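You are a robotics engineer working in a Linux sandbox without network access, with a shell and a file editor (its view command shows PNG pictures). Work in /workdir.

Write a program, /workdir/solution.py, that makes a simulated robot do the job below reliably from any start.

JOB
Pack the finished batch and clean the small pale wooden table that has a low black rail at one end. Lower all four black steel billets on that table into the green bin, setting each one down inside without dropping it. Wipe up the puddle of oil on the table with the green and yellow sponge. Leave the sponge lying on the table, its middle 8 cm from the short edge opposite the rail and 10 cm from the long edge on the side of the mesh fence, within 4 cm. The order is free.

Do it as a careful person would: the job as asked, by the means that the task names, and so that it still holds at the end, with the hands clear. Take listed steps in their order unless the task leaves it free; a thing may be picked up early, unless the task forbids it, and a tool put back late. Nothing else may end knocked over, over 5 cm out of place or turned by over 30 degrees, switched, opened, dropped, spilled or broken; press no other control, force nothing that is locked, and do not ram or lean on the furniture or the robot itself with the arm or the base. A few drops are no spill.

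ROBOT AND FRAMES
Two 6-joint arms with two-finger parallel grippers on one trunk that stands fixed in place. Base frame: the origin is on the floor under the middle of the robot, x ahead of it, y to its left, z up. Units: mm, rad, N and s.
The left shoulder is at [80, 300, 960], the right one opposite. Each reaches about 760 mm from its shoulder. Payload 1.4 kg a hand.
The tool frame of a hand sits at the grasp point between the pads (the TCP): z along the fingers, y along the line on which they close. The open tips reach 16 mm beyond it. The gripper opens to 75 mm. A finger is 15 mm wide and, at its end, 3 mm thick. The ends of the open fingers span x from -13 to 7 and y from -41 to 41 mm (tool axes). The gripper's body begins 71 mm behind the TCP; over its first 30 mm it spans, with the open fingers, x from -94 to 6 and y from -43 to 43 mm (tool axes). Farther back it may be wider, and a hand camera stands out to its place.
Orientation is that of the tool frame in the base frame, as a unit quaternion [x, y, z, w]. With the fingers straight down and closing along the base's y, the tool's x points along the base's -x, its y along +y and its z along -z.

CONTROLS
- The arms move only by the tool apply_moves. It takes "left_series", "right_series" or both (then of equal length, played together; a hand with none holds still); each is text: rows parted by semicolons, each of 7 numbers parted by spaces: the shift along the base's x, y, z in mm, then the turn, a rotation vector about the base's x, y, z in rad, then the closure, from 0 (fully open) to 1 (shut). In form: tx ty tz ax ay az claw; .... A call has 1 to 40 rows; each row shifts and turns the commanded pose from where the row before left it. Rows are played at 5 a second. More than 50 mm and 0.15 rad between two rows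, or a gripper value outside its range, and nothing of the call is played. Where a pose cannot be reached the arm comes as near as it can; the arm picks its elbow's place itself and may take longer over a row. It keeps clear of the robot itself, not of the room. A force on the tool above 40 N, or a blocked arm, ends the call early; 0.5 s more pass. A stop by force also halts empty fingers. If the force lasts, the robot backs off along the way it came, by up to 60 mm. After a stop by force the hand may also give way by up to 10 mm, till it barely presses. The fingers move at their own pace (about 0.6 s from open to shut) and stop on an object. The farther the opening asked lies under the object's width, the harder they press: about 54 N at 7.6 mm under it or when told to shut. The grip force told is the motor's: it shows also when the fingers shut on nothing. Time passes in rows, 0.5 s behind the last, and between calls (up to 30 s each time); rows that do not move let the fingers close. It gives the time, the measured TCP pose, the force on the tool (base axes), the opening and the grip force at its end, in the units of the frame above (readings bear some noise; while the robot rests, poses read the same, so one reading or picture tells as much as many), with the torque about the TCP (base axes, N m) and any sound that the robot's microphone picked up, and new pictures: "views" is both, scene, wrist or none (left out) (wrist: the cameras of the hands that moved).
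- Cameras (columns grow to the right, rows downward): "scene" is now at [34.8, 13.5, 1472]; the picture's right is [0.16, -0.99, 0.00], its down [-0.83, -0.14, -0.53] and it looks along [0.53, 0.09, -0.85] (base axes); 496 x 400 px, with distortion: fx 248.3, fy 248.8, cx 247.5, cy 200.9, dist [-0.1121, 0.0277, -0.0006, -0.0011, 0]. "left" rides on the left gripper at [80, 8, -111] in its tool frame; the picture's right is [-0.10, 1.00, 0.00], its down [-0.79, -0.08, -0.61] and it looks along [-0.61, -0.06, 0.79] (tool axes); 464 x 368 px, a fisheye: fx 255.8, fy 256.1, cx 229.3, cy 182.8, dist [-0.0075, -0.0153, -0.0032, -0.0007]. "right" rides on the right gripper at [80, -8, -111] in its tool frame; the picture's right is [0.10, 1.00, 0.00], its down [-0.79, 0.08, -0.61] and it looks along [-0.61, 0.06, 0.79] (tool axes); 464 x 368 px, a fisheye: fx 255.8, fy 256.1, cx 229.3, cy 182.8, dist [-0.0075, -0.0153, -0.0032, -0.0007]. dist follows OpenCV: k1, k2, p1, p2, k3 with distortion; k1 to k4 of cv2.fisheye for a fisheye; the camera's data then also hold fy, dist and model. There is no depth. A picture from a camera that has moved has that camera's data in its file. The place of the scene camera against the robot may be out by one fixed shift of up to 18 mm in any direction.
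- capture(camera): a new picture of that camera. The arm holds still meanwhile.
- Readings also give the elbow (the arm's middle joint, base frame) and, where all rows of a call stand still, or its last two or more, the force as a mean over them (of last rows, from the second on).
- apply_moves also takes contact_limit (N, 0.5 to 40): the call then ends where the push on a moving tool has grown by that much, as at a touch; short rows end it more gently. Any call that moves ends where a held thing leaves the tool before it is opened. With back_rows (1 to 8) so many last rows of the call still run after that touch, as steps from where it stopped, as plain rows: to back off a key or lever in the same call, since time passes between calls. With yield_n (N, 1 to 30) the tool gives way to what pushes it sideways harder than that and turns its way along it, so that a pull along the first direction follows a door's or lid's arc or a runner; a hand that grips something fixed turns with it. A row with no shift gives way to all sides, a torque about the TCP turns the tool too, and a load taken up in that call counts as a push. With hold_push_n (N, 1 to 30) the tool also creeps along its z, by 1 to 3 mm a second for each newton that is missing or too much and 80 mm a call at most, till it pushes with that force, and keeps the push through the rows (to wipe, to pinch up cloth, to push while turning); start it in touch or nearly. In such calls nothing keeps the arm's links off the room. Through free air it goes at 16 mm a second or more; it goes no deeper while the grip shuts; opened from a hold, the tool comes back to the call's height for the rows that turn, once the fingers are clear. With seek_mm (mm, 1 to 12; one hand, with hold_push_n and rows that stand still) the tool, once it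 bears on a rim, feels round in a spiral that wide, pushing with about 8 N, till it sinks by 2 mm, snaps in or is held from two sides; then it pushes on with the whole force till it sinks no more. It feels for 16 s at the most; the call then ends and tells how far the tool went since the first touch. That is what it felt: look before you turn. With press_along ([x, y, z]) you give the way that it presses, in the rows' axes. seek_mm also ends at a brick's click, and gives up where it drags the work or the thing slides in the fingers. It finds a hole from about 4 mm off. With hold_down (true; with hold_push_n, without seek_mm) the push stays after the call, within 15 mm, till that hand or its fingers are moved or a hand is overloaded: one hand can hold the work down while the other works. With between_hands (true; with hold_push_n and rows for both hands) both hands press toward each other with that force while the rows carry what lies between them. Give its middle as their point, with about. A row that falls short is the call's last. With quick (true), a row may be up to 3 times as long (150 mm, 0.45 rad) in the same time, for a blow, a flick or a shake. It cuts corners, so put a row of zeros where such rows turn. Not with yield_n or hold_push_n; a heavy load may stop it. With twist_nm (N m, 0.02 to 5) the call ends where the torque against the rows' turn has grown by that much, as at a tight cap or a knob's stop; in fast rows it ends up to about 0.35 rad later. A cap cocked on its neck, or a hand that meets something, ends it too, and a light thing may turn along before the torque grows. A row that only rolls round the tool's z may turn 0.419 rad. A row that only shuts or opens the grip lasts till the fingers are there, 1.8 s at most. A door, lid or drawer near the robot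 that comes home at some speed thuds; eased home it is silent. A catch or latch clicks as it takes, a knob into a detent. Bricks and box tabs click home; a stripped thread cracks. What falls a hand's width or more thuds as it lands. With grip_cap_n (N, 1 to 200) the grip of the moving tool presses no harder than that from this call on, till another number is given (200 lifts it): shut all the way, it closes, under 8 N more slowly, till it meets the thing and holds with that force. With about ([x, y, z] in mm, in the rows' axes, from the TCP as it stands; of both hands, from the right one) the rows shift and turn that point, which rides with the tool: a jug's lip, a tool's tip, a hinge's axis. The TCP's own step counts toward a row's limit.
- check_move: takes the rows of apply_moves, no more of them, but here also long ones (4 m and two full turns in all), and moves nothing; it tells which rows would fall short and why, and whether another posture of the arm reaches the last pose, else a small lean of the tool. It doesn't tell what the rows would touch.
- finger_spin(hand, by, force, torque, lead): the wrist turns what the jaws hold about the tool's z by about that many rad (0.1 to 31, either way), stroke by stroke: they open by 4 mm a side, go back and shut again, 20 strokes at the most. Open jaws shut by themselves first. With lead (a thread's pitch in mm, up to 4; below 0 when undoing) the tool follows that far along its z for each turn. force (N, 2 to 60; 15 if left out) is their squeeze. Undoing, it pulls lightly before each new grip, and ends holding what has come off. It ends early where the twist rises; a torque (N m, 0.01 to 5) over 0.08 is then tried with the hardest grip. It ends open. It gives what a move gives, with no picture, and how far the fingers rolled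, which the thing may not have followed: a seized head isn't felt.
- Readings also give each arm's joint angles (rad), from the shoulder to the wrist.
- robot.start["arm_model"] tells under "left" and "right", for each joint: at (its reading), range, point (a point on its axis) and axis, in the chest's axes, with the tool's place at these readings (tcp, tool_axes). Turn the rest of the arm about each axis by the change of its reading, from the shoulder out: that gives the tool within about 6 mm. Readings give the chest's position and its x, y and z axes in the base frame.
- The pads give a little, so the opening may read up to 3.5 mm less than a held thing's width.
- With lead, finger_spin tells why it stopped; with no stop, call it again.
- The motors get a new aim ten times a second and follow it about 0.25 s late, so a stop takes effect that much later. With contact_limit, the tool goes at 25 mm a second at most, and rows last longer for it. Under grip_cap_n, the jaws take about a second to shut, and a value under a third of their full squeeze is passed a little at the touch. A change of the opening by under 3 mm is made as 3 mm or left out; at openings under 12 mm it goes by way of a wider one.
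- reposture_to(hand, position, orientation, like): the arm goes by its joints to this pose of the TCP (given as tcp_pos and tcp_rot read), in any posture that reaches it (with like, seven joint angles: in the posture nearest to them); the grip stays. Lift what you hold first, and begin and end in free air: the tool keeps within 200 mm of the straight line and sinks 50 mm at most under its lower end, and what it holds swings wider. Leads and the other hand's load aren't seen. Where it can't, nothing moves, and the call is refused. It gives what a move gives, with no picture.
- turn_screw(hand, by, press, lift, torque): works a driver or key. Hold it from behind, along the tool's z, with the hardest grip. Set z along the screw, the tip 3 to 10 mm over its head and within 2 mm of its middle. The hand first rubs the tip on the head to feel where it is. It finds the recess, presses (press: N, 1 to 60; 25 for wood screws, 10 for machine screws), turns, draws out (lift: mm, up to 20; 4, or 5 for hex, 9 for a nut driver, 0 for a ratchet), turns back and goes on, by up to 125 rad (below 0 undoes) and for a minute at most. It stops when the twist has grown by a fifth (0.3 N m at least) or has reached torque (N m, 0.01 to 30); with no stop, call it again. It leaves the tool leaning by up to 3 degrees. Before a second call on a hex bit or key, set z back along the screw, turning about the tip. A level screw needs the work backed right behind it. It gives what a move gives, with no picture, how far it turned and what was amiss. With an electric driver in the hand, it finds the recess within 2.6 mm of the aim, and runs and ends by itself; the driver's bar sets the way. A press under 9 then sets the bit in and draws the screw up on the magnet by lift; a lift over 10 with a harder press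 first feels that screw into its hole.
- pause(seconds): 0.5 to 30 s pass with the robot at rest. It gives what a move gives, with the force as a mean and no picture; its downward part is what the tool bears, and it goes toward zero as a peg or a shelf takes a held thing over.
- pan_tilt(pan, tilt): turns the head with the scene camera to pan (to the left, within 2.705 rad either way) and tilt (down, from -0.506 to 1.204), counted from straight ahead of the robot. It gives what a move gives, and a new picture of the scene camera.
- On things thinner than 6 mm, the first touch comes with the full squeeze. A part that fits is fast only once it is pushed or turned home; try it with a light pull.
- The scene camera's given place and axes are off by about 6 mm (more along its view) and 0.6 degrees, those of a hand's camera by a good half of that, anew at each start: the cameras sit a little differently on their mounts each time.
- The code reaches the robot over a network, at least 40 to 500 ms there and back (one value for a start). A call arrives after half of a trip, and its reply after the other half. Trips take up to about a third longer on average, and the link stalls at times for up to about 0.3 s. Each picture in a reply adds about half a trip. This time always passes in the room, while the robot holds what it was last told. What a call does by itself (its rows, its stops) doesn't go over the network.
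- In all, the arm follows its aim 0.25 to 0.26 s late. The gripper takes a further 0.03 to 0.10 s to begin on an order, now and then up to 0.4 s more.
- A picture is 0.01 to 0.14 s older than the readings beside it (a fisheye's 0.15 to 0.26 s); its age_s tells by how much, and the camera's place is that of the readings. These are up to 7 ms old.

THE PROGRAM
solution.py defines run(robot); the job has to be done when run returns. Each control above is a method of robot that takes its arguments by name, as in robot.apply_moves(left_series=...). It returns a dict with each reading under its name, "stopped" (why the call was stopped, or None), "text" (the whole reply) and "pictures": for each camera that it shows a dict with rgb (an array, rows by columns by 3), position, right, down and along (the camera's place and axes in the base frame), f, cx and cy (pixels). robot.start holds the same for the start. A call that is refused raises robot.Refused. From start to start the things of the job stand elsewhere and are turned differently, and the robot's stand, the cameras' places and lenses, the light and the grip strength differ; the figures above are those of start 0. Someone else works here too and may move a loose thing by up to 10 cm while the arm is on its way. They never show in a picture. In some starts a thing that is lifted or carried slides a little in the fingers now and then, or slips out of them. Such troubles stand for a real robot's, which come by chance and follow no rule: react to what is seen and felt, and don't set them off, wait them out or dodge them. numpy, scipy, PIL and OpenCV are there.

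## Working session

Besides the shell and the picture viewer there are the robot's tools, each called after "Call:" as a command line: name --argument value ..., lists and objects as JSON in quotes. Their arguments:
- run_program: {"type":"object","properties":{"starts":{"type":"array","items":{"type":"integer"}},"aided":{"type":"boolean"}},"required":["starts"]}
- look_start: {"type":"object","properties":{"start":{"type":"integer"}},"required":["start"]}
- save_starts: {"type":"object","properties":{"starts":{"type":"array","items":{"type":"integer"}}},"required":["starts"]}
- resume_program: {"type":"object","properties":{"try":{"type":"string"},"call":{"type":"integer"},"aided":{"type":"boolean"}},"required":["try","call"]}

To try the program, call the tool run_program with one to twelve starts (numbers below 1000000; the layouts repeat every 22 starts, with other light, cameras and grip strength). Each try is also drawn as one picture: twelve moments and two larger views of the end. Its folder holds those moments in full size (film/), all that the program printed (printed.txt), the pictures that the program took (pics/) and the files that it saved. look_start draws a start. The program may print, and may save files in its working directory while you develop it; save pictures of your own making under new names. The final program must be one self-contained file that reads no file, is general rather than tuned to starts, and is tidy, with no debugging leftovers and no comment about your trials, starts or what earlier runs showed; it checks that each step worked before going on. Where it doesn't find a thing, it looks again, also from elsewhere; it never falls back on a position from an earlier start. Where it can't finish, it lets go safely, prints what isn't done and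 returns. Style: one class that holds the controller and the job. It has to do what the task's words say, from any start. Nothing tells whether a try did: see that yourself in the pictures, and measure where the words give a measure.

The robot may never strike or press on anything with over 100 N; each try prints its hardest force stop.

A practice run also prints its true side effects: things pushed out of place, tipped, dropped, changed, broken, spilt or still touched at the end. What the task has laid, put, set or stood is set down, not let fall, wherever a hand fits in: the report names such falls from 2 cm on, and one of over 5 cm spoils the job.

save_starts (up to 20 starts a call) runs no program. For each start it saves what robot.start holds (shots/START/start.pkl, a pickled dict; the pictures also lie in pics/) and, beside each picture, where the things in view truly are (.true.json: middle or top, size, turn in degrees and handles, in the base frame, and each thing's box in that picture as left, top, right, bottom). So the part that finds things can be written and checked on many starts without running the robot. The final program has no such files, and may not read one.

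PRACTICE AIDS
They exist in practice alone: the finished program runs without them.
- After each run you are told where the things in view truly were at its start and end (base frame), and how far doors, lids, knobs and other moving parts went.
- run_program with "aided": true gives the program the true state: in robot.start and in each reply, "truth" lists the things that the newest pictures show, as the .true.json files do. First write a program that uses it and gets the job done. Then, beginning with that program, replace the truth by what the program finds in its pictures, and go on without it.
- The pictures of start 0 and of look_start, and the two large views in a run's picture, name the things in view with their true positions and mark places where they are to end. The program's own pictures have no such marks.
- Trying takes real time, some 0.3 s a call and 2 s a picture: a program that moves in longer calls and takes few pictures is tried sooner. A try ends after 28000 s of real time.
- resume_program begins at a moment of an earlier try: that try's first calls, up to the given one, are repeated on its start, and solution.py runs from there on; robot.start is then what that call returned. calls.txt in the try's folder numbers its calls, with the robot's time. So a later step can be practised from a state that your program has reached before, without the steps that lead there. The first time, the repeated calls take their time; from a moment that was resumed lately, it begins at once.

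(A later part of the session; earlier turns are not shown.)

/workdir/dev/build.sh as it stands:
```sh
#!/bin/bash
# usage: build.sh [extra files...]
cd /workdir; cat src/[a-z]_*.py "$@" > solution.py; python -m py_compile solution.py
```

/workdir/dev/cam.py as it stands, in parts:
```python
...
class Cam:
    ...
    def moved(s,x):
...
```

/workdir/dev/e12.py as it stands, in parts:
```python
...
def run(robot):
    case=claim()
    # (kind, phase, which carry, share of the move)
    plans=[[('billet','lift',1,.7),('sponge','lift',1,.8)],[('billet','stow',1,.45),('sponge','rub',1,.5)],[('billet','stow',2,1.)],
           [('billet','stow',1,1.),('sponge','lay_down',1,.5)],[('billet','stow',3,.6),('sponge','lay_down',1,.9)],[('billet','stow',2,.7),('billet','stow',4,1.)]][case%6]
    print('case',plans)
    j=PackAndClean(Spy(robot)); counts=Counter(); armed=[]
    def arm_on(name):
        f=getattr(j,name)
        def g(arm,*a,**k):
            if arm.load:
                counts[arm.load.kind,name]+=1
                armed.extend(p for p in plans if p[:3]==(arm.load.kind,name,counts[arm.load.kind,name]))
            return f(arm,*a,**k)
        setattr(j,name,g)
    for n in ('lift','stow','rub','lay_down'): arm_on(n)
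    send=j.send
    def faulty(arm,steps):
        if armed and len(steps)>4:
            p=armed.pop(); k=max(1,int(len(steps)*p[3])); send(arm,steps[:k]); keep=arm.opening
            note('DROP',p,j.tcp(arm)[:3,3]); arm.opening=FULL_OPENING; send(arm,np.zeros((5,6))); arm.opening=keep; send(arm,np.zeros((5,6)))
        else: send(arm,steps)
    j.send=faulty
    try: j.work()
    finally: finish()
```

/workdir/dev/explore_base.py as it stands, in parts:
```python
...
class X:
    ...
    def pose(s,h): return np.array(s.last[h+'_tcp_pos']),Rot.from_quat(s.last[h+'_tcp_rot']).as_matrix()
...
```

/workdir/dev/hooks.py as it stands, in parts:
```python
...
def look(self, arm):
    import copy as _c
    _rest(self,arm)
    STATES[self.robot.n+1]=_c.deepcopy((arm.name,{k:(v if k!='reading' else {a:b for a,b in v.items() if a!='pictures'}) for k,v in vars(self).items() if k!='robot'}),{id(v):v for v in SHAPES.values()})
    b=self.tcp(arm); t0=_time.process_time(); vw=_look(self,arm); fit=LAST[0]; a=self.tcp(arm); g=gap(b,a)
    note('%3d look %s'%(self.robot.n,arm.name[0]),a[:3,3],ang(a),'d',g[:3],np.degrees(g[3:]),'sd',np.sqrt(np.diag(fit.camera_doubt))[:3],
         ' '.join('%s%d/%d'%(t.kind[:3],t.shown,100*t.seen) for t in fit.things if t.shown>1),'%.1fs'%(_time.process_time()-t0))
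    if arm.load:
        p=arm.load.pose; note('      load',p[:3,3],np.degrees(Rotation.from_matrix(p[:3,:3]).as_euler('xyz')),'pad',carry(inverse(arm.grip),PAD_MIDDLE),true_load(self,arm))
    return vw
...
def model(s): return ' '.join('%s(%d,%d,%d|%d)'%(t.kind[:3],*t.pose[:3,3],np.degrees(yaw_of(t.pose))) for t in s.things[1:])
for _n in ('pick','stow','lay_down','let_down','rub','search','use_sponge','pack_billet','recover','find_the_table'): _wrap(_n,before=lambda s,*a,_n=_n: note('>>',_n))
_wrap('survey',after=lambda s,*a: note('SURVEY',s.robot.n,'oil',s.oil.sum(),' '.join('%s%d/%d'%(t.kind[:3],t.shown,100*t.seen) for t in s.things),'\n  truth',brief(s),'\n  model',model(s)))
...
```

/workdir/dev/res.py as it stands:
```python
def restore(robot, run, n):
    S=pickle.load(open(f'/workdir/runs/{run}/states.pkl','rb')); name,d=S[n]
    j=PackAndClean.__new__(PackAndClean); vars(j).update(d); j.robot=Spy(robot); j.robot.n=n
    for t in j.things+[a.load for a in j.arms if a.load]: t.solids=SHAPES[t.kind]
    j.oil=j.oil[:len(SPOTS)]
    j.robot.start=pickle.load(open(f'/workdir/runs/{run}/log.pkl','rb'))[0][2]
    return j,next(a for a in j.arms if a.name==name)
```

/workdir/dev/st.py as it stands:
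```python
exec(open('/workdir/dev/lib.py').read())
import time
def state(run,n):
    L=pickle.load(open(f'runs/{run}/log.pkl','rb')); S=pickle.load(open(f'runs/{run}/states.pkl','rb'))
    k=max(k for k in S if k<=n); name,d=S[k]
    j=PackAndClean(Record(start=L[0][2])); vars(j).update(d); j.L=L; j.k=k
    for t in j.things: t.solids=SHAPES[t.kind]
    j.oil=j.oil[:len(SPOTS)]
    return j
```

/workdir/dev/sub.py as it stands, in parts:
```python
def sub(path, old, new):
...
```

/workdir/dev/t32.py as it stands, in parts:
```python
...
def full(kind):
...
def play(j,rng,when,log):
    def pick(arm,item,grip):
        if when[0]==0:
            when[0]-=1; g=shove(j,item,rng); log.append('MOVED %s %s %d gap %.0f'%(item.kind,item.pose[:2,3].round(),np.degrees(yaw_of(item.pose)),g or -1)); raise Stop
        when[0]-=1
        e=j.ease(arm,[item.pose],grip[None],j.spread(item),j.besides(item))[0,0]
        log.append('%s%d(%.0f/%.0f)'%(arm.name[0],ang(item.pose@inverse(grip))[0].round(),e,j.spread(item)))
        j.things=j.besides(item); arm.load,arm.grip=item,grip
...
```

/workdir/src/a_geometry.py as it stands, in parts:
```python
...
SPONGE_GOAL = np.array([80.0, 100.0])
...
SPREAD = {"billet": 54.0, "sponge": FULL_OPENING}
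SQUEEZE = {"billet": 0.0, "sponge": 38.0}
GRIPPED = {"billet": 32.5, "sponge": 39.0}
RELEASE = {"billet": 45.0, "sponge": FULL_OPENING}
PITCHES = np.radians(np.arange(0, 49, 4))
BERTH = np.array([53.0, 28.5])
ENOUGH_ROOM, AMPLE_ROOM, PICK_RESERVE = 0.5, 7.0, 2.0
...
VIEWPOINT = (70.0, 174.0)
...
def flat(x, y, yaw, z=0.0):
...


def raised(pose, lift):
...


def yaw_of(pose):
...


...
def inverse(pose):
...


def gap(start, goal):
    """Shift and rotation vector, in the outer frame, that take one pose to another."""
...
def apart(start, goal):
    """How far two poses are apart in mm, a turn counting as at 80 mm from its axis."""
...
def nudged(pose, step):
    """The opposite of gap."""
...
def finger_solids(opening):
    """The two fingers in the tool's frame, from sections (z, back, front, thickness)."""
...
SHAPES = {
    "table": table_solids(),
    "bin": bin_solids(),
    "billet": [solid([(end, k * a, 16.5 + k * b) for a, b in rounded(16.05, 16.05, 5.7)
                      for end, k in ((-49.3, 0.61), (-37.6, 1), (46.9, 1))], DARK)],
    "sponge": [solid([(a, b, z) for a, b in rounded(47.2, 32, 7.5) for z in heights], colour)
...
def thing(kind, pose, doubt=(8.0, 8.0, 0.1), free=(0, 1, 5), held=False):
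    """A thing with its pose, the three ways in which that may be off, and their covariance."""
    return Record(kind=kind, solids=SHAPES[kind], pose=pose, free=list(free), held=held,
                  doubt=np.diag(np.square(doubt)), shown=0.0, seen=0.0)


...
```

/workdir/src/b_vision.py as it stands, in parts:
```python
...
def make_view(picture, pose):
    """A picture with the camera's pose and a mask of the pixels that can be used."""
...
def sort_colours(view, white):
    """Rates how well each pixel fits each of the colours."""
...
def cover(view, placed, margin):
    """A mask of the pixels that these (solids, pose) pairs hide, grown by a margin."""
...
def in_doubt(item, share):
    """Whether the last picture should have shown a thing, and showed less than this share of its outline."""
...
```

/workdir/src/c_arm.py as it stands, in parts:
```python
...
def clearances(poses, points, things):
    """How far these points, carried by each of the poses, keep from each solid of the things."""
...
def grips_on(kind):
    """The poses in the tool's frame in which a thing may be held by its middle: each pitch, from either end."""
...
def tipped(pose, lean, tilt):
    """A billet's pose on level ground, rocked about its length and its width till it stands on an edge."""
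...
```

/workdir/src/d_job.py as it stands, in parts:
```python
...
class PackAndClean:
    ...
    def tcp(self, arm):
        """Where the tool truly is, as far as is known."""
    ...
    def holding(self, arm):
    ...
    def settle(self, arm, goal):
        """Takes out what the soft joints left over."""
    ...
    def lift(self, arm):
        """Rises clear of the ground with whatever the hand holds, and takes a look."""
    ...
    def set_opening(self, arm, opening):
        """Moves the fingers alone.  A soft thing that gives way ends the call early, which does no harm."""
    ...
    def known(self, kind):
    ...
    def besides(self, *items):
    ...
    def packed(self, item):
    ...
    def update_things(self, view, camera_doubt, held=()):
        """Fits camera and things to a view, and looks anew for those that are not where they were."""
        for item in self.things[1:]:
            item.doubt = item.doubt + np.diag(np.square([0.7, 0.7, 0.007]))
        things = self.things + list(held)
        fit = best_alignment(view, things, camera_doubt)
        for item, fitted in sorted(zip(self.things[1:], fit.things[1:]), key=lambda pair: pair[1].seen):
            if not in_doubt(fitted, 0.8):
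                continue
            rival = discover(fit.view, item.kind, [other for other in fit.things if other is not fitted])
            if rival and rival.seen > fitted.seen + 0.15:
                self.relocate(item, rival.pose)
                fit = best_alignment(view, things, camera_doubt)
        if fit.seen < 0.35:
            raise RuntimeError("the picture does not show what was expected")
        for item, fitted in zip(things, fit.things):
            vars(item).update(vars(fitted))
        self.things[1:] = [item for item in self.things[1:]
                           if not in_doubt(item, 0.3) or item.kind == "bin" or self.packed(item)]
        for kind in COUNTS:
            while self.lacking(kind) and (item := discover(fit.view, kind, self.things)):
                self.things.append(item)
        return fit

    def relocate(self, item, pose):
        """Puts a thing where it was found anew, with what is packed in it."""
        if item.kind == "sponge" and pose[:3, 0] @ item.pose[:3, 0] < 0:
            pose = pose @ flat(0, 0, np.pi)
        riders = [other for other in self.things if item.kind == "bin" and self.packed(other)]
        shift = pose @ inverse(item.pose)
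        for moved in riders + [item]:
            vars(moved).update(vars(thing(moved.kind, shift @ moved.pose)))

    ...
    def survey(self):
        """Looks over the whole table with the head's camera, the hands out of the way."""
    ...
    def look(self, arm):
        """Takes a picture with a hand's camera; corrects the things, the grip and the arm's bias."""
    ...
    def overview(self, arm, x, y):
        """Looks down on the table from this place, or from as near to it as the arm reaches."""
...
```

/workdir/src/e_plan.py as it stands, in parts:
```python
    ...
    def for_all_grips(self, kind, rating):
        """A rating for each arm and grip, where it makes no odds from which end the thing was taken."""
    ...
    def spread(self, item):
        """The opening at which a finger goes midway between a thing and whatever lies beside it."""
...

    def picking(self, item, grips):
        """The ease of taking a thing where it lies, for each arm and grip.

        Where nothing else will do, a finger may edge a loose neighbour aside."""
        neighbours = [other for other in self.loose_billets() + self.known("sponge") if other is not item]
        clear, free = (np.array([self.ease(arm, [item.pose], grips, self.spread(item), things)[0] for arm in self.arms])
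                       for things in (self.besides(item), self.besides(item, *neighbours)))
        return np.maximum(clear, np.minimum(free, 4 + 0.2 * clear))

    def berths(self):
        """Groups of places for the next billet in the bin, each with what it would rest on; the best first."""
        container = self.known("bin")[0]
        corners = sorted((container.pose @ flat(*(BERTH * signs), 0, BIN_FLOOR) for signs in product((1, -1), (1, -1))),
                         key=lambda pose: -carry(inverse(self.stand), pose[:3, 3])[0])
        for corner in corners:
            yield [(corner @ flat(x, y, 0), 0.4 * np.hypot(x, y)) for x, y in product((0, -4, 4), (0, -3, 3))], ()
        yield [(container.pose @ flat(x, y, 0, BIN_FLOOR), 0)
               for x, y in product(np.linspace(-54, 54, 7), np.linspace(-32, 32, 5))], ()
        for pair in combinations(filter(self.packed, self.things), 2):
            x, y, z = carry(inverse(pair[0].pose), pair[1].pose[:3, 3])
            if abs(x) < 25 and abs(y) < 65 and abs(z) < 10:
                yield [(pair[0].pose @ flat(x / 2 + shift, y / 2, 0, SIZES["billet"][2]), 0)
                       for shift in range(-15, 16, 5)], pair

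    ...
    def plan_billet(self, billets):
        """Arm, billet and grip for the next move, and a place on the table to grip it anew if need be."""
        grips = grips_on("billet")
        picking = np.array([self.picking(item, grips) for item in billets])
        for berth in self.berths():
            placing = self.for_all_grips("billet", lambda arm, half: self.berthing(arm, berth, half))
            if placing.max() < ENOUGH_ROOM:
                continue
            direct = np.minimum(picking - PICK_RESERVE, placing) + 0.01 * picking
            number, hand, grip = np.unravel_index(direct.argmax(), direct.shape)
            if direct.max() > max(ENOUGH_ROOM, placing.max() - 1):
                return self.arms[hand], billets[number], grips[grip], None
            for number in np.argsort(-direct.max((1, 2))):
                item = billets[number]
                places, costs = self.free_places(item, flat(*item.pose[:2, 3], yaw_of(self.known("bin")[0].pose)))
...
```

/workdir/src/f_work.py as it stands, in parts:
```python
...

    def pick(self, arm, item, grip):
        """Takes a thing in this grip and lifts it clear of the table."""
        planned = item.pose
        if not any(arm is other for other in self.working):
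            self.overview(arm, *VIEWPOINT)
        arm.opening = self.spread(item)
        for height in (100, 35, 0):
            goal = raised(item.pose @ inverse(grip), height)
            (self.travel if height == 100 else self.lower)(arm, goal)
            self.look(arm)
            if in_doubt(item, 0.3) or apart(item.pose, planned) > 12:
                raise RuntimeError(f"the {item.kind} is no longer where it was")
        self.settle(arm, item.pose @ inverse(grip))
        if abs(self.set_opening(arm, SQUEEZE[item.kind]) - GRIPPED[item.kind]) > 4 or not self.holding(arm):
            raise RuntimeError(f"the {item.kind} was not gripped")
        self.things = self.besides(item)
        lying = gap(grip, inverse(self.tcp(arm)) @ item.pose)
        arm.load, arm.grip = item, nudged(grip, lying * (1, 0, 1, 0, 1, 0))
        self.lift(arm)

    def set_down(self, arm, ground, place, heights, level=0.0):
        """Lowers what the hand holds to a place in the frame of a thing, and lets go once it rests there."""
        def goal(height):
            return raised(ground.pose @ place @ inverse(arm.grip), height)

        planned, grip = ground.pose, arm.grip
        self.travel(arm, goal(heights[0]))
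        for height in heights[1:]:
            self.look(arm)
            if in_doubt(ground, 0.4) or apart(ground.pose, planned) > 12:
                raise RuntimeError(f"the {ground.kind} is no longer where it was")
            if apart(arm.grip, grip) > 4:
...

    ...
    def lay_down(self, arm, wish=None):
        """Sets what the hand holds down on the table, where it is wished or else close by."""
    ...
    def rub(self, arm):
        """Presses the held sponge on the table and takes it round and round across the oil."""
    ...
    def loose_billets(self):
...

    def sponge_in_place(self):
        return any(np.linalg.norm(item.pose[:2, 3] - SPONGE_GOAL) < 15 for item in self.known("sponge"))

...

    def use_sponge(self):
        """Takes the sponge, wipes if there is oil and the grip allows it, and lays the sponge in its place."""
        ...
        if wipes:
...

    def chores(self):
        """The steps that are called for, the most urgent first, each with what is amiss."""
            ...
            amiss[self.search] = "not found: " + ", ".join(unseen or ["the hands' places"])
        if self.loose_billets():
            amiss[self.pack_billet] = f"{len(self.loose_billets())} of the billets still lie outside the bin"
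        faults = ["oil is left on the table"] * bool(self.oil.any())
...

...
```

```bash
cd /workdir && cat > dev/t34.py <<'E'
exec(open('/workdir/dev/st.py').read())
for run in sys.argv[1:]:
    L=pickle.load(open(f'runs/{run}/log.pkl','rb')); S=pickle.load(open(f'runs/{run}/states.pkl','rb'))
    out=[];prev=None
    for k in sorted(S):
        name,d=S[k]; arm=next(a for a in d['arms'] if a.name==name)
        if not arm.load or k>=len(L) or name not in L[k][2].get('pictures',{}): prev=None; continue
        pic=L[k][2]['pictures'][name]; g=pic['rgb'].astype(np.float32)
        view=make_view(pic,arm.mount)
        m=cover(view,[(SHAPES[arm.load.kind],arm.grip)],12)>0
        w=g/arm.white; l=cv2.GaussianBlur(w.mean(2),(0,0),1)
        if arm.load.kind=='billet':
            sort_colours(view,arm.white)
            view.clear=view.clear*(1-cover(view,[(finger_solids(33),np.eye(4))],5))
            t=thing('billet',arm.grip,(6,6,.15),(0,2,4),held=True)
            # far end's outline: topmost dark row in the middle columns
            ys,xs=np.nonzero(m); top=ys.min(); cx=int(xs[ys<top+25].mean())
            col=l[max(top-25,0):top+60,cx-6:cx+7].mean(1); dcol=-np.diff(col); r=dcol.argmax()+max(top-25,0)
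            cur=(r,dcol.max())
            if prev is None: out.append('|')
            out.append('%d%s'%(r,'' if dcol.max()>.03 else '?')); prev=cur
    print(run,' '.join(out),flush=True)
E
python dev/t34.py $(cd runs; ls -d 017_* 019_* 021_*)
```

```text
017_start10 | 75 75 | 82 82 82 82 | 67 67 | 113 113 113 113 113 113 113 | 68 68 79 76? | 72 43 77 82?
017_start11 | 72 71 | 59? 44? 78? 50? | 83 82 82 82 82 82 83 82 82 | 71 40 79 93? | 71 40 77 93
017_start12 | 80 80 80 80 | 79 79 79 79 | 73 40 86 118 | 71 34 77 98?
017_start13 | 63 63 | 79 79 79 79 | 62 62 | 62 62 62 62 | 60 34 66 93 | 61 27 63 75?
017_start6 | 83 83 83 83 | 79 78 | 86 86 86 86 | 75 42 88 42? | 73 41 79 98?
017_start7 | 66 66 | 84 85 84 84 | 78 78 | 59? 103? 56? 62? | 68 37 79 85? | 70 70 70 113?
017_start8 | 67 67 67 67 | 71 71 71 71 | 64 41 64 79? | 58 28 60 73?
017_start9 | 81 81 | 98 98 99? 98 | 84 84 | 91 91 91 91 | 80 46 88 104? | 76 41 90 107
019_start14 | 77 77 | 99 98 99 98 | 88 88 88 88 | 75 75 84 119? | 73 41 79 54?
019_start15 | 77 77 | 93 93 93 93 | 86 86 86 86 | 77 48 85 105? | 77 42 82 98?
019_start16 | 73 73 | 84 84 84 84 | 93 93 92 93 | 76 52 81 91? | 71 36 79 98?
019_start17 | 75 75 | 91 91 91 91 | 79 79 79 79 | 73 41 82 95? | 73 39 82 97?
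019_start18 | 77 77 | 95 95 95? 95 | 89 89 89 89 | 78 39 92 118? | 75 39 84 101?
019_start19 | 88 88 | 104 104 104 104 | 93 93 | 98 98 98 98 | 85 49 99 130? | 84 47 93 116?
019_start20 | 69 69 | 82 82 82 82 | 74 73 | 81 81 81 81 | 68 36 79 89? | 67 35 76 90?
019_start22 | 79 79 | 92 92 92 92 | 84 84 84 84 | 76 43 87 105? | 73 37 75 97?
019_start23 | 84 84 84 84 | 86 86 86 86 | 71 39 80 102? | 70 40 81 96?
019_start43 | 107 106 109? 106 | 111 111 113? 112? | 73 74 106 59? | 72 72 102 37?
021_start22 | 75 76 | 91 90 90 90 | 76 76 | 81 81 81 81 | 71 40 79 100? | 72 38 84 89?
021_start24 | 70 70 | 66? 49? 86? 94? | 86 86 86 86 | 77 76 90 104? | 73 39 80 93?
021_start25 | 71 71 | 84 84? 84 84 | 74 74 | 77 77 77 77 | 72 36 82 88? | 69 39 71 113
021_start26 | 75 75 | 94 93 94? 93 | 85 85 85 85 | 72 72 83 118? | 69 47 70 108
021_start43 | 111 110 77? 110 | 111 111 79? 111? | 73 73? 103 79? | 76 76 97 38?
021_start6 | 77 77 | 89 88 88 88 | 76 76 | 86 86 86 86
```

```bash
cd /workdir && cp -r src dev/bak/src_023 && python - <<'E'
import sys; sys.path.insert(0,'dev')
from sub import sub
s=open('src/e_plan.py').read()
a=s.index('    def picking(self, item, grips):'); b=s.index('    def berths(self):')
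s=s[:a]+'''    def taking(self, arm, item, grips):
        """The ease of taking a thing where it lies, for each lean of the hand and each grip.

        Only where nothing else will do does the hand lean, or a finger edge a loose neighbour aside."""
        places = [tipped(item.pose, lean, 0) for lean in LEANS]
        clear, free = (self.ease(arm, places, grips, self.spread(item), self.besides(item, *ignored))
                       for ignored in ([], self.loose_billets() + self.known("sponge")))
        ease = np.maximum(clear, np.minimum(free, 4 + 0.2 * clear))
        return np.where(LEANS[:, None], np.minimum(ease, 3 + 0.05 * ease), ease)

    def picking(self, item):
        """The ease of taking a thing where it lies, for each arm and grip."""
        return np.array([self.taking(arm, item, grips_on(item.kind)).max(0) for arm in self.arms])

    def shifting(self, item, wish):
        """The ease of taking a thing and laying it near a wish, for each arm and grip."""
        laying = self.for_all_grips(item.kind, lambda arm, grips: self.laying(arm, item, wish, grips))
        return np.minimum(self.picking(item), laying)

'''+s[b:]
s=s.replace('self.picking(item, grips) for item','self.picking(item) for item')
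open('src/e_plan.py','w').write(s)
sub('src/a_geometry.py','PITCHES = np.radians(np.arange(0, 49, 4))','PITCHES, LEANS = np.radians(np.arange(0, 49, 4)), np.radians([0, -10, 10, -16, 16, -22, 22])')
sub('src/a_geometry.py','''held=held,
                  doubt''','''held=held, fallen=False,
                  doubt''')
sub('src/d_job.py','''                self.things.append(item)
        return fit''','''                item.fallen = self.packed(item)
                self.things.append(item)
        return fit''')
sub('src/d_job.py','''            vars(moved).update(vars(thing(moved.kind, shift @ moved.pose)))''','''            vars(moved).update(vars(thing(moved.kind, shift @ moved.pose)), fallen=moved.fallen)''')
s=open('src/f_work.py').read()
a=s.index('    def pick(self'); b=s.index('    def set_down(')
s=s[:a]+'''    def pick(self, arm, item, grip):
        """Takes a thing in this grip and lifts it clear of the ground."""
        def goal(height):
            return raised(tipped(item.pose, lean, 0) @ inverse(grip), height)

        planned, lean = item.pose, LEANS[self.taking(arm, item, grip[None]).argmax()]
        if not any(arm is other for other in self.working):
            self.overview(arm, *VIEWPOINT)
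        arm.opening = min(self.spread(item) + 15 * abs(lean), SPREAD[item.kind])
        for height in (100, 35, 0):
            (self.travel if height == 100 else self.lower)(arm, goal(height))
            self.look(arm)
            if in_doubt(item, 0.3) or apart(item.pose, planned) > 12:
                raise RuntimeError(f"the {item.kind} is no longer where it was")
        self.settle(arm, goal(0))
        if abs(self.set_opening(arm, SQUEEZE[item.kind]) - GRIPPED[item.kind]) > 4 or not self.holding(arm):
            raise RuntimeError(f"the {item.kind} was not gripped")
        self.things = self.besides(item)
        lying = gap(grip, inverse(self.tcp(arm)) @ goal(0) @ grip)
        arm.load, arm.grip = item, nudged(grip, lying * (1, 0, 1, 0, 1, 0))
        self.lift(arm)

    def take(self, item, ease):
        """Picks a thing up with the arm and in the grip that have the most ease, and gives that arm."""
        if ease.max() < ENOUGH_ROOM:
            raise RuntimeError(f"the {item.kind} cannot be gripped where it lies")
        hand, grip = np.unravel_index(ease.argmax(), ease.shape)
        self.pick(self.arms[hand], item, grips_on(item.kind)[grip])
        return self.arms[hand]

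'''+s[b:]
a=s.index('    def use_sponge('); b=s.index('    def chores(')
s=s[:a]+'''    def retrieve_billet(self):
        """Takes a billet that has fallen into the bin back to the table, to pack it anew."""
        item, wish = self.fallen_billets()[0], flat(*VIEWPOINT, 0)
        self.lay_down(self.take(item, self.shifting(item, wish)), wish)

    def use_sponge(self):
        """Takes the sponge, wipes if there is oil and the grip allows it, and lays the sponge in its place."""
        if not self.known("sponge"):
            raise RuntimeError("the sponge is not in sight")
        sponge = self.known("sponge")[0]
        wish = flat(*SPONGE_GOAL, yaw_of(sponge.pose))
        ease = self.shifting(sponge, wish)
        wiping = np.minimum(ease, self.for_all_grips("sponge", self.wiping) if self.oil.any() else 0)
        if wiping.max() > ENOUGH_ROOM:
            arm = self.take(sponge, np.minimum(wiping, AMPLE_ROOM) + 0.01 * ease)
            self.rub(arm)
            self.lay_down(arm, wish)
        else:
            self.lay_down(self.take(sponge, ease), flat(*SPONGE_GOAL, 0))
        self.survey()

'''+s[b:]
s=s.replace('''    def sponge_in_place(self):''','''    def fallen_billets(self):
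        return [item for item in self.things if item.fallen and self.packed(item)]

    def sponge_in_place(self):''')
s=s.replace('''        if self.loose_billets():
            amiss[''','''        if self.fallen_billets():
            amiss[self.retrieve_billet] = "a billet fell into the bin and was not set down anew"
        if self.loose_billets():
            amiss[''')
open('src/f_work.py','w').write(s)
sub('dev/st.py','for t in j.things: t.solids=SHAPES[t.kind]','for t in j.things: t.solids=SHAPES[t.kind]; t.fallen=getattr(t,"fallen",False)')
sub('dev/res.py','t.solids=SHAPES[t.kind]','t.solids=SHAPES[t.kind]; t.fallen=getattr(t,"fallen",False)')
sub('dev/hooks.py',"if k!='robot'})","if k!='robot' and not callable(v)})")
sub('dev/t32.py',"""e=j.ease(arm,[item.pose],grip[None],j.spread(item),j.besides(item))[0,0]""","""lean=LEANS[j.taking(arm,item,grip[None]).argmax()]; e=j.ease(arm,[tipped(item.pose,lean,0)],grip[None],j.spread(item),j.besides(item))[0,0]
        if lean: log.append('lean%.0f'%np.degrees(lean))""")
E
cat > dev/t35.py <<'E'
exec(open('/workdir/dev/t32.py').read().split("if __name__")[0])
for seed in range(int(sys.argv[1]),int(sys.argv[2])):
    rng=np.random.default_rng(seed); j=state('021_start24',20); j.use_sponge=lambda:None; j.oil[:]=False; j.sponge_in_place=lambda:True
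    b=j.known('bin')[0]; k=rng.integers(0,4); bl=sorted(j.known('billet'),key=lambda t:t.pose[1,3])
    for it,s in zip(bl[:k],product((1,-1),(-1,1))): it.pose=b.pose@flat(*(BERTH*s*(1,1.12)),0,4)
    it=bl[k]; s=list(product((1,-1),(-1,1)))[k]
    while True:
        l=flat(*(BERTH*s+rng.normal(size=2)*(15,14)),rng.normal()*.2,4); it.pose=b.pose@l
        if clearances([it.pose],full('billet'),j.besides(it)).min()>0: break
    it.fallen=True; log=[]; t=time.time(); ok=play(j,rng,[-1],log)
    print(seed,'ok' if ok else 'FAIL',k,l[:2,3].round(),round(np.degrees(yaw_of(l))),' '.join(log)[:150],'%.0fs'%(time.time()-t),flush=True)
E
export OMP_NUM_THREADS=1 OPENBLAS_NUM_THREADS=1; (timeout 500 python dev/t35.py 0 24 > /tmp/a.txt 2>&1 &  (python dev/t32.py 38 39; python dev/t32.py 31 32 s;  python dev/t32.py 0 3; python dev/t32.py 14 15; python dev/t32.py 34 35;  python dev/t32.py 65 66) > /tmp/b.txt 2>&1; wait); cat /tmp/a.txt /tmp/b.txt
```

```text
0 ok 3 [-55.  37.] 1 lean16 l8(6/41) >t l8(15/54) >b 2s
1 ok 1 [53. 36.] -8 lean22 l32(6/39) >t l32(15/54) >b l8(15/54) >b l8(12/54) >b 4s
2 ok 3 [-48.  34.] -12 lean16 l8(7/40) >t l8(15/54) >b 2s
3 ok 3 [-50.  24.] -3 lean10 l8(5/49) >t l8(15/54) >b 2s
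4 ok 2 [-56.  -5.] 8 l8(10/54) >t l8(15/54) >b l4(9/54) >b 4s
5 FAIL 2 [-54. -45.] -7 !the billet cannot be grip l8(15/54) >b !the billet cannot be grip 4s
6 ok 1 [56. 13.] -10 l28(3/39) >t l32(15/54) >b l8(15/54) >b l8(12/54) >b 4s
7 ok 3 [-49.  25.] -10 lean10 l8(5/48) >t l8(15/54) >b 2s
8 ok 2 [-40. -15.] 16 l12(4/42) >t l8(15/54) >b l4(9/54) >b 3s
9 ok 1 [57. 23.] -10 lean16 l32(4/46) >t l32(15/54) >b l8(15/54) >b l8(12/54) >b 4s
10 ok 3 [-57.  30.] 10 lean16 l12(4/45) >t l8(15/54) >b 2s
11 ok 0 [ 49. -36.] 7 lean-22 l24(8/40) >t l32(15/54) >b l24(9/54) >b l8(15/54) >b l8(12/54) >b 6s
12 FAIL 2 [-53. -22.] -22 !the billet cannot be grip l8(15/54) >b !the billet cannot be grip 4s
13 ok 3 [-53.  21.] 7 lean10 l12(4/46) >t l8(15/54) >b 2s
14 ok 0 [ 48. -11.] 0 l28(5/54) >t l32(15/54) >b l24(9/54) >b l8(15/54) >b l8(12/54) >b 6s
15 FAIL 3 [-41.   8.] -11 !the billet cannot be grip 1s
16 ok 2 [-44. -14.] 12 l8(4/47) >t l8(15/54) >b l4(9/54) >b 4s
17 FAIL 2 [-48. -36.] -14 !the billet cannot be grip l8(15/54) >b !the billet cannot be grip 4s
18 FAIL 3 [-57.  44.] 6 !the billet cannot be grip 1s
19 ok 2 [-48. -39.] 14 lean-16 l0(6/39) >t l8(15/54) >b l4(9/54) >b 4s
20 ok 3 [-54.  30.] -7 lean16 l8(8/45) >t l8(15/54) >b 2s
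21 ok 1 [52. 17.] -9 lean10 l32(4/41) >t l32(15/54) >b l8(15/54) >b l8(12/54) >b 5s
22 ok 3 [-47.  34.] -8 lean16 l8(7/41) >t l8(15/54) >b 2s
23 ok 0 [ 56. -29.] -27 lean-10 l36(2/40) >t l32(15/54) >b l24(9/54) >b l8(15/54) >b l8(12/54) >b 6s
38 ok r16(15/54) >t MOVED billet [170. 168.] 144 gap 4 l20(14/54) >t l32(15/54) >b r12(15/54) >t l28(15/54) >b l8(15/54) >b lean-22 r0(4/41) >t l4(9/54) >b 19s
31 ok MOVED sponge [302. 114.] 94 gap 30 lean-16 r40(15/75) rub4.3 >t 9s
0 ok r16(15/54) >t l32(15/54) >b l24(8/54) >b l8(15/54) >b l8(12/54) >b 7s
1 ok r16(15/54) >t l32(15/54) >b MOVED billet [136. 145.] 12 gap 17 l40(10/54) >t l28(15/54) >b l8(15/54) >b l8(12/54) >b 12s
2 ok r16(15/54) >t l32(15/54) >b l24(8/54) >b l8(15/54) >b l8(12/54) >b 7s
14 ok MOVED billet [101. 179.] 10 gap 5 l20(14/54) >t l32(15/54) >b l4(15/54) >t l28(15/54) >b l20(4/39) >b l32(15/54) >t l4(15/54) >b 26s
34 ok MOVED billet [160. 149.] 10 gap 15 l20(14/54) >t l32(15/54) >b r12(15/54) >t l28(15/54) >b l8(15/54) >b r48(4/43) >t l4(15/54) >b 19s
65 ok r16(15/54) >t MOVED billet [135. 154.] 147 gap 11 l20(14/54) >t l32(15/54) >b l20(10/39) >t l28(15/54) >b l8(15/54) >b lean-16 l12(15/54) >b 20s
```

```bash
cd /workdir && python - <<'E'
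s=open('dev/e12.py').read()
a=s.index("    plans=[["); b=s.index("    print('case'")
s=s[:a]+"""    plans=[[('billet','stow',1,1.)],[('billet','stow',2,1.)],[('billet','stow',3,1.)],[('billet','stow',4,1.)],[('billet','stow',2,.7)],[('billet','stow',1,.8),('sponge','lay_down',1,.3)]][case%6]
"""+s[b:]
open('dev/e12.py','w').write(s)
E
sed -i "s/'pack_billet','recover'/'pack_billet','retrieve_billet','recover'/" dev/hooks.py; rm -f /tmp/case*; dev/build.sh dev/hooks.py dev/e12.py
```

```text
(no output)
```

Call:
run_program --starts '[33,34,35,36,37,38]' --aided true

```text
start 33: the program ran to its end; ended at 599 s after 287 calls; force stops 0; side effects: none; picture: runs/024_start33/film.png
truly, at the start (base frame, mm): ground steel billet middle [319.0, -117.0, 736.0], turned 90.0 degrees; pass bin middle [530.0, 80.0, 782.0], turned 90.0 degrees; ground steel billet middle [321.0, -41.0, 736.0], turned 90.0 degrees; ground steel billet middle [316.0, 36.0, 736.0], turned 90.0 degrees; ground steel billet middle [306.0, 143.0, 736.0], turned 90.0 degrees; sponge middle [460.0, -110.0, 736.0]; billet table top [455.0, -12.0, 720.0], turned 90.0 degrees; short T-handle hex key middle [631.0, -458.0, 902.0], turned 125.0 degrees; bent T-handle hex key middle [687.0, -460.0, 872.0], turned 110.0 degrees; crumpled white rag middle [608.0, -525.0, 1040.0], its own corners [[645.0, -573.0, 1012.0], [654.0, -511.0, 1016.0], [584.0, -498.0, 1012.0], [573.0, -541.0, 1018.0]], 43% lying open; long T-handle hex key middle [759.0, -453.0, 827.0], turned 102.0 degrees
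truly, at the end (base frame, mm): ground steel billet middle [581.0, 46.0, 740.0], turned 90.0 degrees; pass bin middle [530.0, 80.0, 782.0], turned 90.0 degrees; ground steel billet middle [591.0, 113.0, 740.0], turned -90.0 degrees; ground steel billet middle [477.0, 109.0, 740.0], turned 91.0 degrees; ground steel billet middle [478.0, 47.0, 740.0], turned 90.0 degrees; sponge middle [323.0, -82.0, 736.0]; billet table top [455.0, -12.0, 720.0], turned 90.0 degrees; short T-handle hex key middle [631.0, -458.0, 902.0], turned 125.0 degrees; crumpled white rag middle [608.0, -525.0, 1040.0], its own corners [[645.0, -573.0, 1012.0], [654.0, -511.0, 1016.0], [584.0, -498.0, 1012.0], [573.0, -541.0, 1018.0]], 43% lying open; spare clamp jaw middle [581.0, -472.0, 1141.0], turned 88.0 degrees; bent T-handle hex key middle [687.0, -460.0, 872.0], turned 110.0 degrees; spare clamp jaw middle [611.0, -515.0, 1156.0], turned 98.0 degrees; spare clamp jaw middle [592.0, -560.0, 1152.0], turned 125.0 degrees; long T-handle hex key middle [759.0, -453.0, 827.0], turned 102.0 degrees
case [('billet', 'stow', 4, 1.0)]
Setback: the billet is no longer where it was.
Setback: the billet is no longer where it was.
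Setback: left hand: the billet slipped out.
Setback: left hand: out of reach.
Setback: the billet has slid in the fingers.

start 34: the program ran to its end; ended at 1850 s after 1085 calls; force stops 0; side effects: billet was dropped, not set down; picture: runs/024_start34/film.png
truly, at the start (base frame, mm): ground steel billet middle [319.0, -117.0, 736.0], turned 90.0 degrees; pass bin middle [530.0, 80.0, 782.0], turned 90.0 degrees; ground steel billet middle [321.0, -41.0, 736.0], turned 90.0 degrees; ground steel billet middle [316.0, 36.0, 736.0], turned 90.0 degrees; ground steel billet middle [306.0, 143.0, 736.0], turned 90.0 degrees; sponge middle [460.0, -110.0, 736.0]; billet table top [455.0, -12.0, 720.0], turned 90.0 degrees; short T-handle hex key middle [631.0, -458.0, 902.0], turned 125.0 degrees; bent T-handle hex key middle [687.0, -460.0, 872.0], turned 110.0 degrees; crumpled white rag middle [608.0, -525.0, 1040.0], its own corners [[645.0, -573.0, 1012.0], [654.0, -511.0, 1016.0], [584.0, -498.0, 1012.0], [573.0, -541.0, 1018.0]], 43% lying open; spare clamp jaw middle [581.0, -472.0, 1141.0], turned 88.0 degrees; long T-handle hex key middle [759.0, -453.0, 827.0], turned 102.0 degrees; spare clamp jaw middle [611.0, -515.0, 1156.0], turned 98.0 degrees; spare clamp jaw middle [592.0, -560.0, 1152.0], turned 125.0 degrees
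truly, at the end (base frame, mm): ground steel billet middle [504.0, 3.0, 740.0], turned -3.0 degrees; pass bin middle [535.0, 60.0, 782.0], turned 97.0 degrees; ground steel billet middle [342.0, -45.0, 736.0], turned 90.0 degrees; ground steel billet middle [589.0, 104.0, 740.0], turned -85.0 degrees; ground steel billet middle [588.0, 43.0, 740.0], turned 95.0 degrees; sponge middle [324.0, -122.0, 736.0]; billet table top [455.0, -12.0, 720.0], turned 90.0 degrees; short T-handle hex key middle [631.0, -458.0, 902.0], turned 125.0 degrees; crumpled white rag middle [608.0, -525.0, 1040.0], its own corners [[645.0, -573.0, 1012.0], [654.0, -511.0, 1016.0], [584.0, -498.0, 1012.0], [573.0, -541.0, 1018.0]], 43% lying open; spare clamp jaw middle [581.0, -472.0, 1141.0], turned 88.0 degrees; bent T-handle hex key middle [687.0, -460.0, 872.0], turned 110.0 degrees; spare clamp jaw middle [611.0, -515.0, 1156.0], turned 98.0 degrees; spare clamp jaw middle [592.0, -560.0, 1152.0], turned 125.0 degrees
case [('billet', 'stow', 2, 0.7)]
Setback: the billet is no longer where it was.
Setback: left hand: the billet slipped out.
Setback: left hand: it met something on its way down.
Setback: left hand: it met something on its way down.
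Setback: left hand: it met something on its way down.
Setback: left hand: it met something on its way down.
Setback: left hand: it met something on its way down.
Setback: left hand: it met something on its way down.
Setback: left hand: it met something on its way down.
Setback: left hand: it met something on its way down.
Setback: left hand: it met something on its way down.
Setback: left hand: it met something on its way down.
Setback: left hand: it met something on its way down.
Setback: left hand: it met something on its way down.
Setback: left hand: it met something on its way down.
Setback: left hand: it met something on its way down.
Setback: left hand: it met something on its way down.
Setback: left hand: it met something on its way down.
Setback: left hand: it met something on its way down.
Setback: left hand: it met something on its way down.
Not done: not found: billet.
Not done: 1 of the billets still lie outside the bin.
Not done: the sponge is not in its place.

start 35: the program ran to its end; ended at 1170 s after 580 calls; force stops 0; side effects: billet was dropped, not set down; picture: runs/024_start35/film.png
truly, at the start (base frame, mm): ground steel billet middle [319.0, -117.0, 736.0], turned 90.0 degrees; pass bin middle [530.0, 80.0, 782.0], turned 90.0 degrees; ground steel billet middle [321.0, -41.0, 736.0], turned 90.0 degrees; ground steel billet middle [316.0, 36.0, 736.0], turned 90.0 degrees; ground steel billet middle [306.0, 143.0, 736.0], turned 90.0 degrees; sponge middle [460.0, -110.0, 736.0]; billet table top [455.0, -12.0, 720.0], turned 90.0 degrees; short T-handle hex key middle [631.0, -458.0, 902.0], turned 125.0 degrees; bent T-handle hex key middle [687.0, -460.0, 872.0], turned 110.0 degrees; crumpled white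 rag middle [608.0, -525.0, 1040.0], its own corners [[645.0, -573.0, 1012.0], [654.0, -511.0, 1016.0], [584.0, -498.0, 1012.0], [573.0, -541.0, 1018.0]], 43% lying open; spare clamp jaw middle [581.0, -472.0, 1141.0], turned 88.0 degrees; long T-handle hex key middle [759.0, -453.0, 827.0], turned 102.0 degrees; spare clamp jaw middle [611.0, -515.0, 1156.0], turned 98.0 degrees; spare clamp jaw middle [592.0, -560.0, 1152.0], turned 125.0 degrees
truly, at the end (base frame, mm): ground steel billet middle [319.0, -117.0, 736.0], turned 90.0 degrees; pass bin middle [533.0, 108.0, 782.0], turned 97.0 degrees; ground steel billet middle [583.0, 163.0, 740.0], turned -112.0 degrees; ground steel billet middle [593.0, 83.0, 740.0], turned -83.0 degrees; ground steel billet middle [306.0, 143.0, 736.0], turned 90.0 degrees; sponge middle [323.0, -54.0, 736.0]; billet table top [455.0, -12.0, 720.0], turned 90.0 degrees; short T-handle hex key middle [631.0, -458.0, 902.0], turned 125.0 degrees; crumpled white rag middle [608.0, -525.0, 1040.0], its own corners [[645.0, -573.0, 1012.0], [654.0, -511.0, 1016.0], [584.0, -498.0, 1012.0], [573.0, -541.0, 1018.0]], 43% lying open; spare clamp jaw middle [581.0, -472.0, 1141.0], turned 88.0 degrees; spare clamp jaw middle [611.0, -515.0, 1156.0], turned 98.0 degrees; bent T-handle hex key middle [687.0, -460.0, 872.0], turned 110.0 degrees; spare clamp jaw middle [592.0, -560.0, 1152.0], turned 125.0 degrees
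case [('billet', 'stow', 1, 1.0)]
Setback: left hand: the billet slipped out.
Setback: left hand: out of reach.
Setback: left hand: out of reach.
Setback: left hand: out of reach.
Setback: left hand: out of reach.
Setback: left hand: out of reach.
Setback: left hand: out of reach.
Setback: left hand: out of reach.
Setback: left hand: out of reach.
Not done: not found: billet.
Not done: 2 of the billets still lie outside the bin.
Not done: the sponge is not in its place.

start 36: the program ran to its end; ended at 436 s after 259 calls; force stops 0; side effects: billet was dropped, not set down; picture: runs/024_start36/film.png
truly, at the start (base frame, mm): ground steel billet middle [319.0, -117.0, 736.0], turned 90.0 degrees; pass bin middle [530.0, 80.0, 782.0], turned 90.0 degrees; ground steel billet middle [321.0, -41.0, 736.0], turned 90.0 degrees; ground steel billet middle [316.0, 36.0, 736.0], turned 90.0 degrees; ground steel billet middle [306.0, 143.0, 736.0], turned 90.0 degrees; sponge middle [460.0, -110.0, 736.0]; billet table top [455.0, -12.0, 720.0], turned 90.0 degrees; short T-handle hex key middle [631.0, -458.0, 902.0], turned 125.0 degrees; bent T-handle hex key middle [687.0, -460.0, 872.0], turned 110.0 degrees; crumpled white rag middle [608.0, -525.0, 1040.0], its own corners [[645.0, -573.0, 1012.0], [654.0, -511.0, 1016.0], [584.0, -498.0, 1012.0], [573.0, -541.0, 1018.0]], 43% lying open; long T-handle hex key middle [759.0, -453.0, 827.0], turned 102.0 degrees
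truly, at the end (base frame, mm): ground steel billet middle [589.0, 81.0, 740.0], turned -70.0 degrees; pass bin middle [530.0, 80.0, 782.0], turned 90.0 degrees; ground steel billet middle [586.0, 119.0, 740.0], turned 88.0 degrees; ground steel billet middle [478.0, 112.0, 740.0], turned 90.0 degrees; ground steel billet middle [478.0, 46.0, 740.0], turned 90.0 degrees; sponge middle [323.0, -84.0, 736.0]; billet table top [455.0, -12.0, 720.0], turned 90.0 degrees; short T-handle hex key middle [631.0, -458.0, 902.0], turned 125.0 degrees; crumpled white rag middle [608.0, -525.0, 1040.0], its own corners [[645.0, -573.0, 1012.0], [654.0, -511.0, 1016.0], [584.0, -498.0, 1012.0], [573.0, -541.0, 1018.0]], 43% lying open; spare clamp jaw middle [581.0, -472.0, 1141.0], turned 88.0 degrees; bent T-handle hex key middle [687.0, -460.0, 872.0], turned 110.0 degrees; spare clamp jaw middle [611.0, -515.0, 1156.0], turned 98.0 degrees; spare clamp jaw middle [592.0, -560.0, 1152.0], turned 125.0 degrees; long T-handle hex key middle [759.0, -453.0, 827.0], turned 102.0 degrees
case [('billet', 'stow', 2, 1.0)]
Setback: left hand: the billet slipped out.
Setback: the billet cannot be gripped where it lies.
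Setback: the billet cannot be gripped where it lies.
Setback: the billet cannot be gripped where it lies.
Setback: the billet cannot be gripped where it lies.
Setback: the billet cannot be gripped where it lies.
Setback: the billet cannot be gripped where it lies.
Setback: the billet cannot be gripped where it lies.
Setback: the billet cannot be gripped where it lies.
Setback: the billet cannot be gripped where it lies.
Setback: the billet cannot be gripped where it lies.
Setback: the billet cannot be gripped where it lies.
Setback: the billet cannot be gripped where it lies.
Setback: the billet is no longer where it was.
Setback: the billet cannot be gripped where it lies.
Setback: the billet cannot be gripped where it lies.
Setback: the billet cannot be gripped where it lies.
Setback: the billet cannot be gripped where it lies.
Setback: the billet cannot be gripped where it lies.
Setback: the billet cannot be gripped where it lies.
Not done: a billet fell into the bin and was not set down anew.

start 37: the program ran to its end; ended at 633 s after 294 calls; force stops 0; side effects: billet was dropped, not set down; picture: runs/024_start37/film.png
truly, at the start (base frame, mm): ground steel billet middle [319.0, -117.0, 736.0], turned 90.0 degrees; pass bin middle [530.0, 80.0, 782.0], turned 90.0 degrees; ground steel billet middle [321.0, -41.0, 736.0], turned 90.0 degrees; ground steel billet middle [316.0, 36.0, 736.0], turned 90.0 degrees; ground steel billet middle [306.0, 143.0, 736.0], turned 90.0 degrees; sponge middle [460.0, -110.0, 736.0]; billet table top [455.0, -12.0, 720.0], turned 90.0 degrees; short T-handle hex key middle [631.0, -458.0, 902.0], turned 125.0 degrees; bent T-handle hex key middle [687.0, -460.0, 872.0], turned 110.0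 degrees; crumpled white rag middle [608.0, -525.0, 1040.0], its own corners [[645.0, -573.0, 1012.0], [654.0, -511.0, 1016.0], [584.0, -498.0, 1012.0], [573.0, -541.0, 1018.0]], 43% lying open; long T-handle hex key middle [759.0, -453.0, 827.0], turned 102.0 degrees
truly, at the end (base frame, mm): ground steel billet middle [584.0, 60.0, 740.0], turned 91.0 degrees; pass bin middle [530.0, 89.0, 782.0], turned 91.0 degrees; ground steel billet middle [546.0, 142.0, 740.0], turned -7.0 degrees; ground steel billet middle [477.0, 105.0, 740.0], turned 91.0 degrees; ground steel billet middle [476.0, 55.0, 740.0], turned 91.0 degrees; sponge middle [322.0, -87.0, 736.0]; billet table top [455.0, -12.0, 720.0], turned 90.0 degrees; short T-handle hex key middle [631.0, -458.0, 902.0], turned 125.0 degrees; crumpled white rag middle [608.0, -525.0, 1040.0], its own corners [[645.0, -573.0, 1012.0], [654.0, -511.0, 1016.0], [584.0, -498.0, 1012.0], [573.0, -541.0, 1018.0]], 43% lying open; spare clamp jaw middle [581.0, -472.0, 1141.0], turned 88.0 degrees; bent T-handle hex key middle [687.0, -460.0, 872.0], turned 110.0 degrees; spare clamp jaw middle [611.0, -515.0, 1156.0], turned 98.0 degrees; spare clamp jaw middle [592.0, -560.0, 1152.0], turned 125.0 degrees
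case [('billet', 'stow', 1, 0.8), ('sponge', 'lay_down', 1, 0.3)]
Setback: left hand: the billet slipped out.
Setback: the billet cannot be gripped where it lies.
Setback: the billet cannot be gripped where it lies.
Setback: the billet cannot be gripped where it lies.
Setback: the billet cannot be gripped where it lies.
Setback: the billet cannot be gripped where it lies.
Setback: the billet cannot be gripped where it lies.
Setback: the billet cannot be gripped where it lies.
Setback: the billet cannot be gripped where it lies.
Setback: the billet cannot be gripped where it lies.
Setback: the billet cannot be gripped where it lies.
Setback: the billet cannot be gripped where it lies.
Setback: the billet cannot be gripped where it lies.
Setback: the billet cannot be gripped where it lies.
Setback: the billet cannot be gripped where it lies.
Setback: the billet cannot be gripped where it lies.
Setback: the billet cannot be gripped where it lies.
Setback: the billet cannot be gripped where it lies.
Setback: the billet cannot be gripped where it lies.
Setback: the billet cannot be gripped where it lies.
Setback: the billet cannot be gripped where it lies.
Setback: the billet cannot be gripped where it lies.
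Setback: the billet cannot be gripped where it lies.
Setback: the billet cannot be gripped where it lies.
Setback: the billet cannot be gripped where it lies.
Setback: right hand: the sponge slipped out.
Not done: a billet fell into the bin and was not set down anew.

start 38: the program ran to its end; ended at 431 s after 229 calls; force stops 0; side effects: none; picture: runs/024_start38/film.png
truly, at the start (base frame, mm): ground steel billet middle [319.0, -117.0, 736.0], turned 90.0 degrees; pass bin middle [530.0, 80.0, 782.0], turned 90.0 degrees; ground steel billet middle [321.0, -41.0, 736.0], turned 90.0 degrees; ground steel billet middle [316.0, 36.0, 736.0], turned 90.0 degrees; ground steel billet middle [306.0, 143.0, 736.0], turned 90.0 degrees; sponge middle [460.0, -110.0, 736.0]; billet table top [455.0, -12.0, 720.0], turned 90.0 degrees; short T-handle hex key middle [631.0, -458.0, 902.0], turned 125.0 degrees; bent T-handle hex key middle [687.0, -460.0, 872.0], turned 110.0 degrees; crumpled white rag middle [608.0, -525.0, 1040.0], its own corners [[645.0, -573.0, 1012.0], [654.0, -511.0, 1016.0], [584.0, -498.0, 1012.0], [573.0, -541.0, 1018.0]], 43% lying open; long T-handle hex key middle [759.0, -453.0, 827.0], turned 102.0 degrees
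truly, at the end (base frame, mm): ground steel billet middle [584.0, 49.0, 740.0], turned 91.0 degrees; pass bin middle [529.0, 80.0, 782.0], turned 90.0 degrees; ground steel billet middle [590.0, 110.0, 740.0], turned 90.0 degrees; ground steel billet middle [476.0, 114.0, 740.0], turned 90.0 degrees; ground steel billet middle [475.0, 33.0, 740.0], turned -137.0 degrees; sponge middle [323.0, -81.0, 736.0]; billet table top [455.0, -12.0, 720.0], turned 90.0 degrees; short T-handle hex key middle [631.0, -458.0, 902.0], turned 125.0 degrees; crumpled white rag middle [608.0, -525.0, 1040.0], its own corners [[645.0, -573.0, 1012.0], [654.0, -511.0, 1016.0], [584.0, -498.0, 1012.0], [573.0, -541.0, 1018.0]], 43% lying open; spare clamp jaw middle [581.0, -472.0, 1141.0], turned 88.0 degrees; bent T-handle hex key middle [687.0, -460.0, 872.0], turned 110.0 degrees; spare clamp jaw middle [611.0, -515.0, 1156.0], turned 98.0 degrees; spare clamp jaw middle [592.0, -560.0, 1152.0], turned 125.0 degrees; long T-handle hex key middle [759.0, -453.0, 827.0], turned 102.0 degrees
case [('billet', 'stow', 3, 1.0)]
Setback: left hand: the billet slipped out.
Setback: the billet cannot be gripped where it lies.
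Setback: the billet cannot be gripped where it lies.
Setback: the billet cannot be gripped where it lies.
Setback: the billet cannot be gripped where it lies.
Setback: the billet cannot be gripped where it lies.
Setback: the billet cannot be gripped where it lies.
Setback: the billet cannot be gripped where it lies.
Setback: the billet cannot be gripped where it lies.
Setback: the billet cannot be gripped where it lies.
Setback: the billet cannot be gripped where it lies.
Setback: the billet cannot be gripped where it lies.
Setback: the billet cannot be gripped where it lies.
Not done: a billet fell into the bin and was not set down anew.
```

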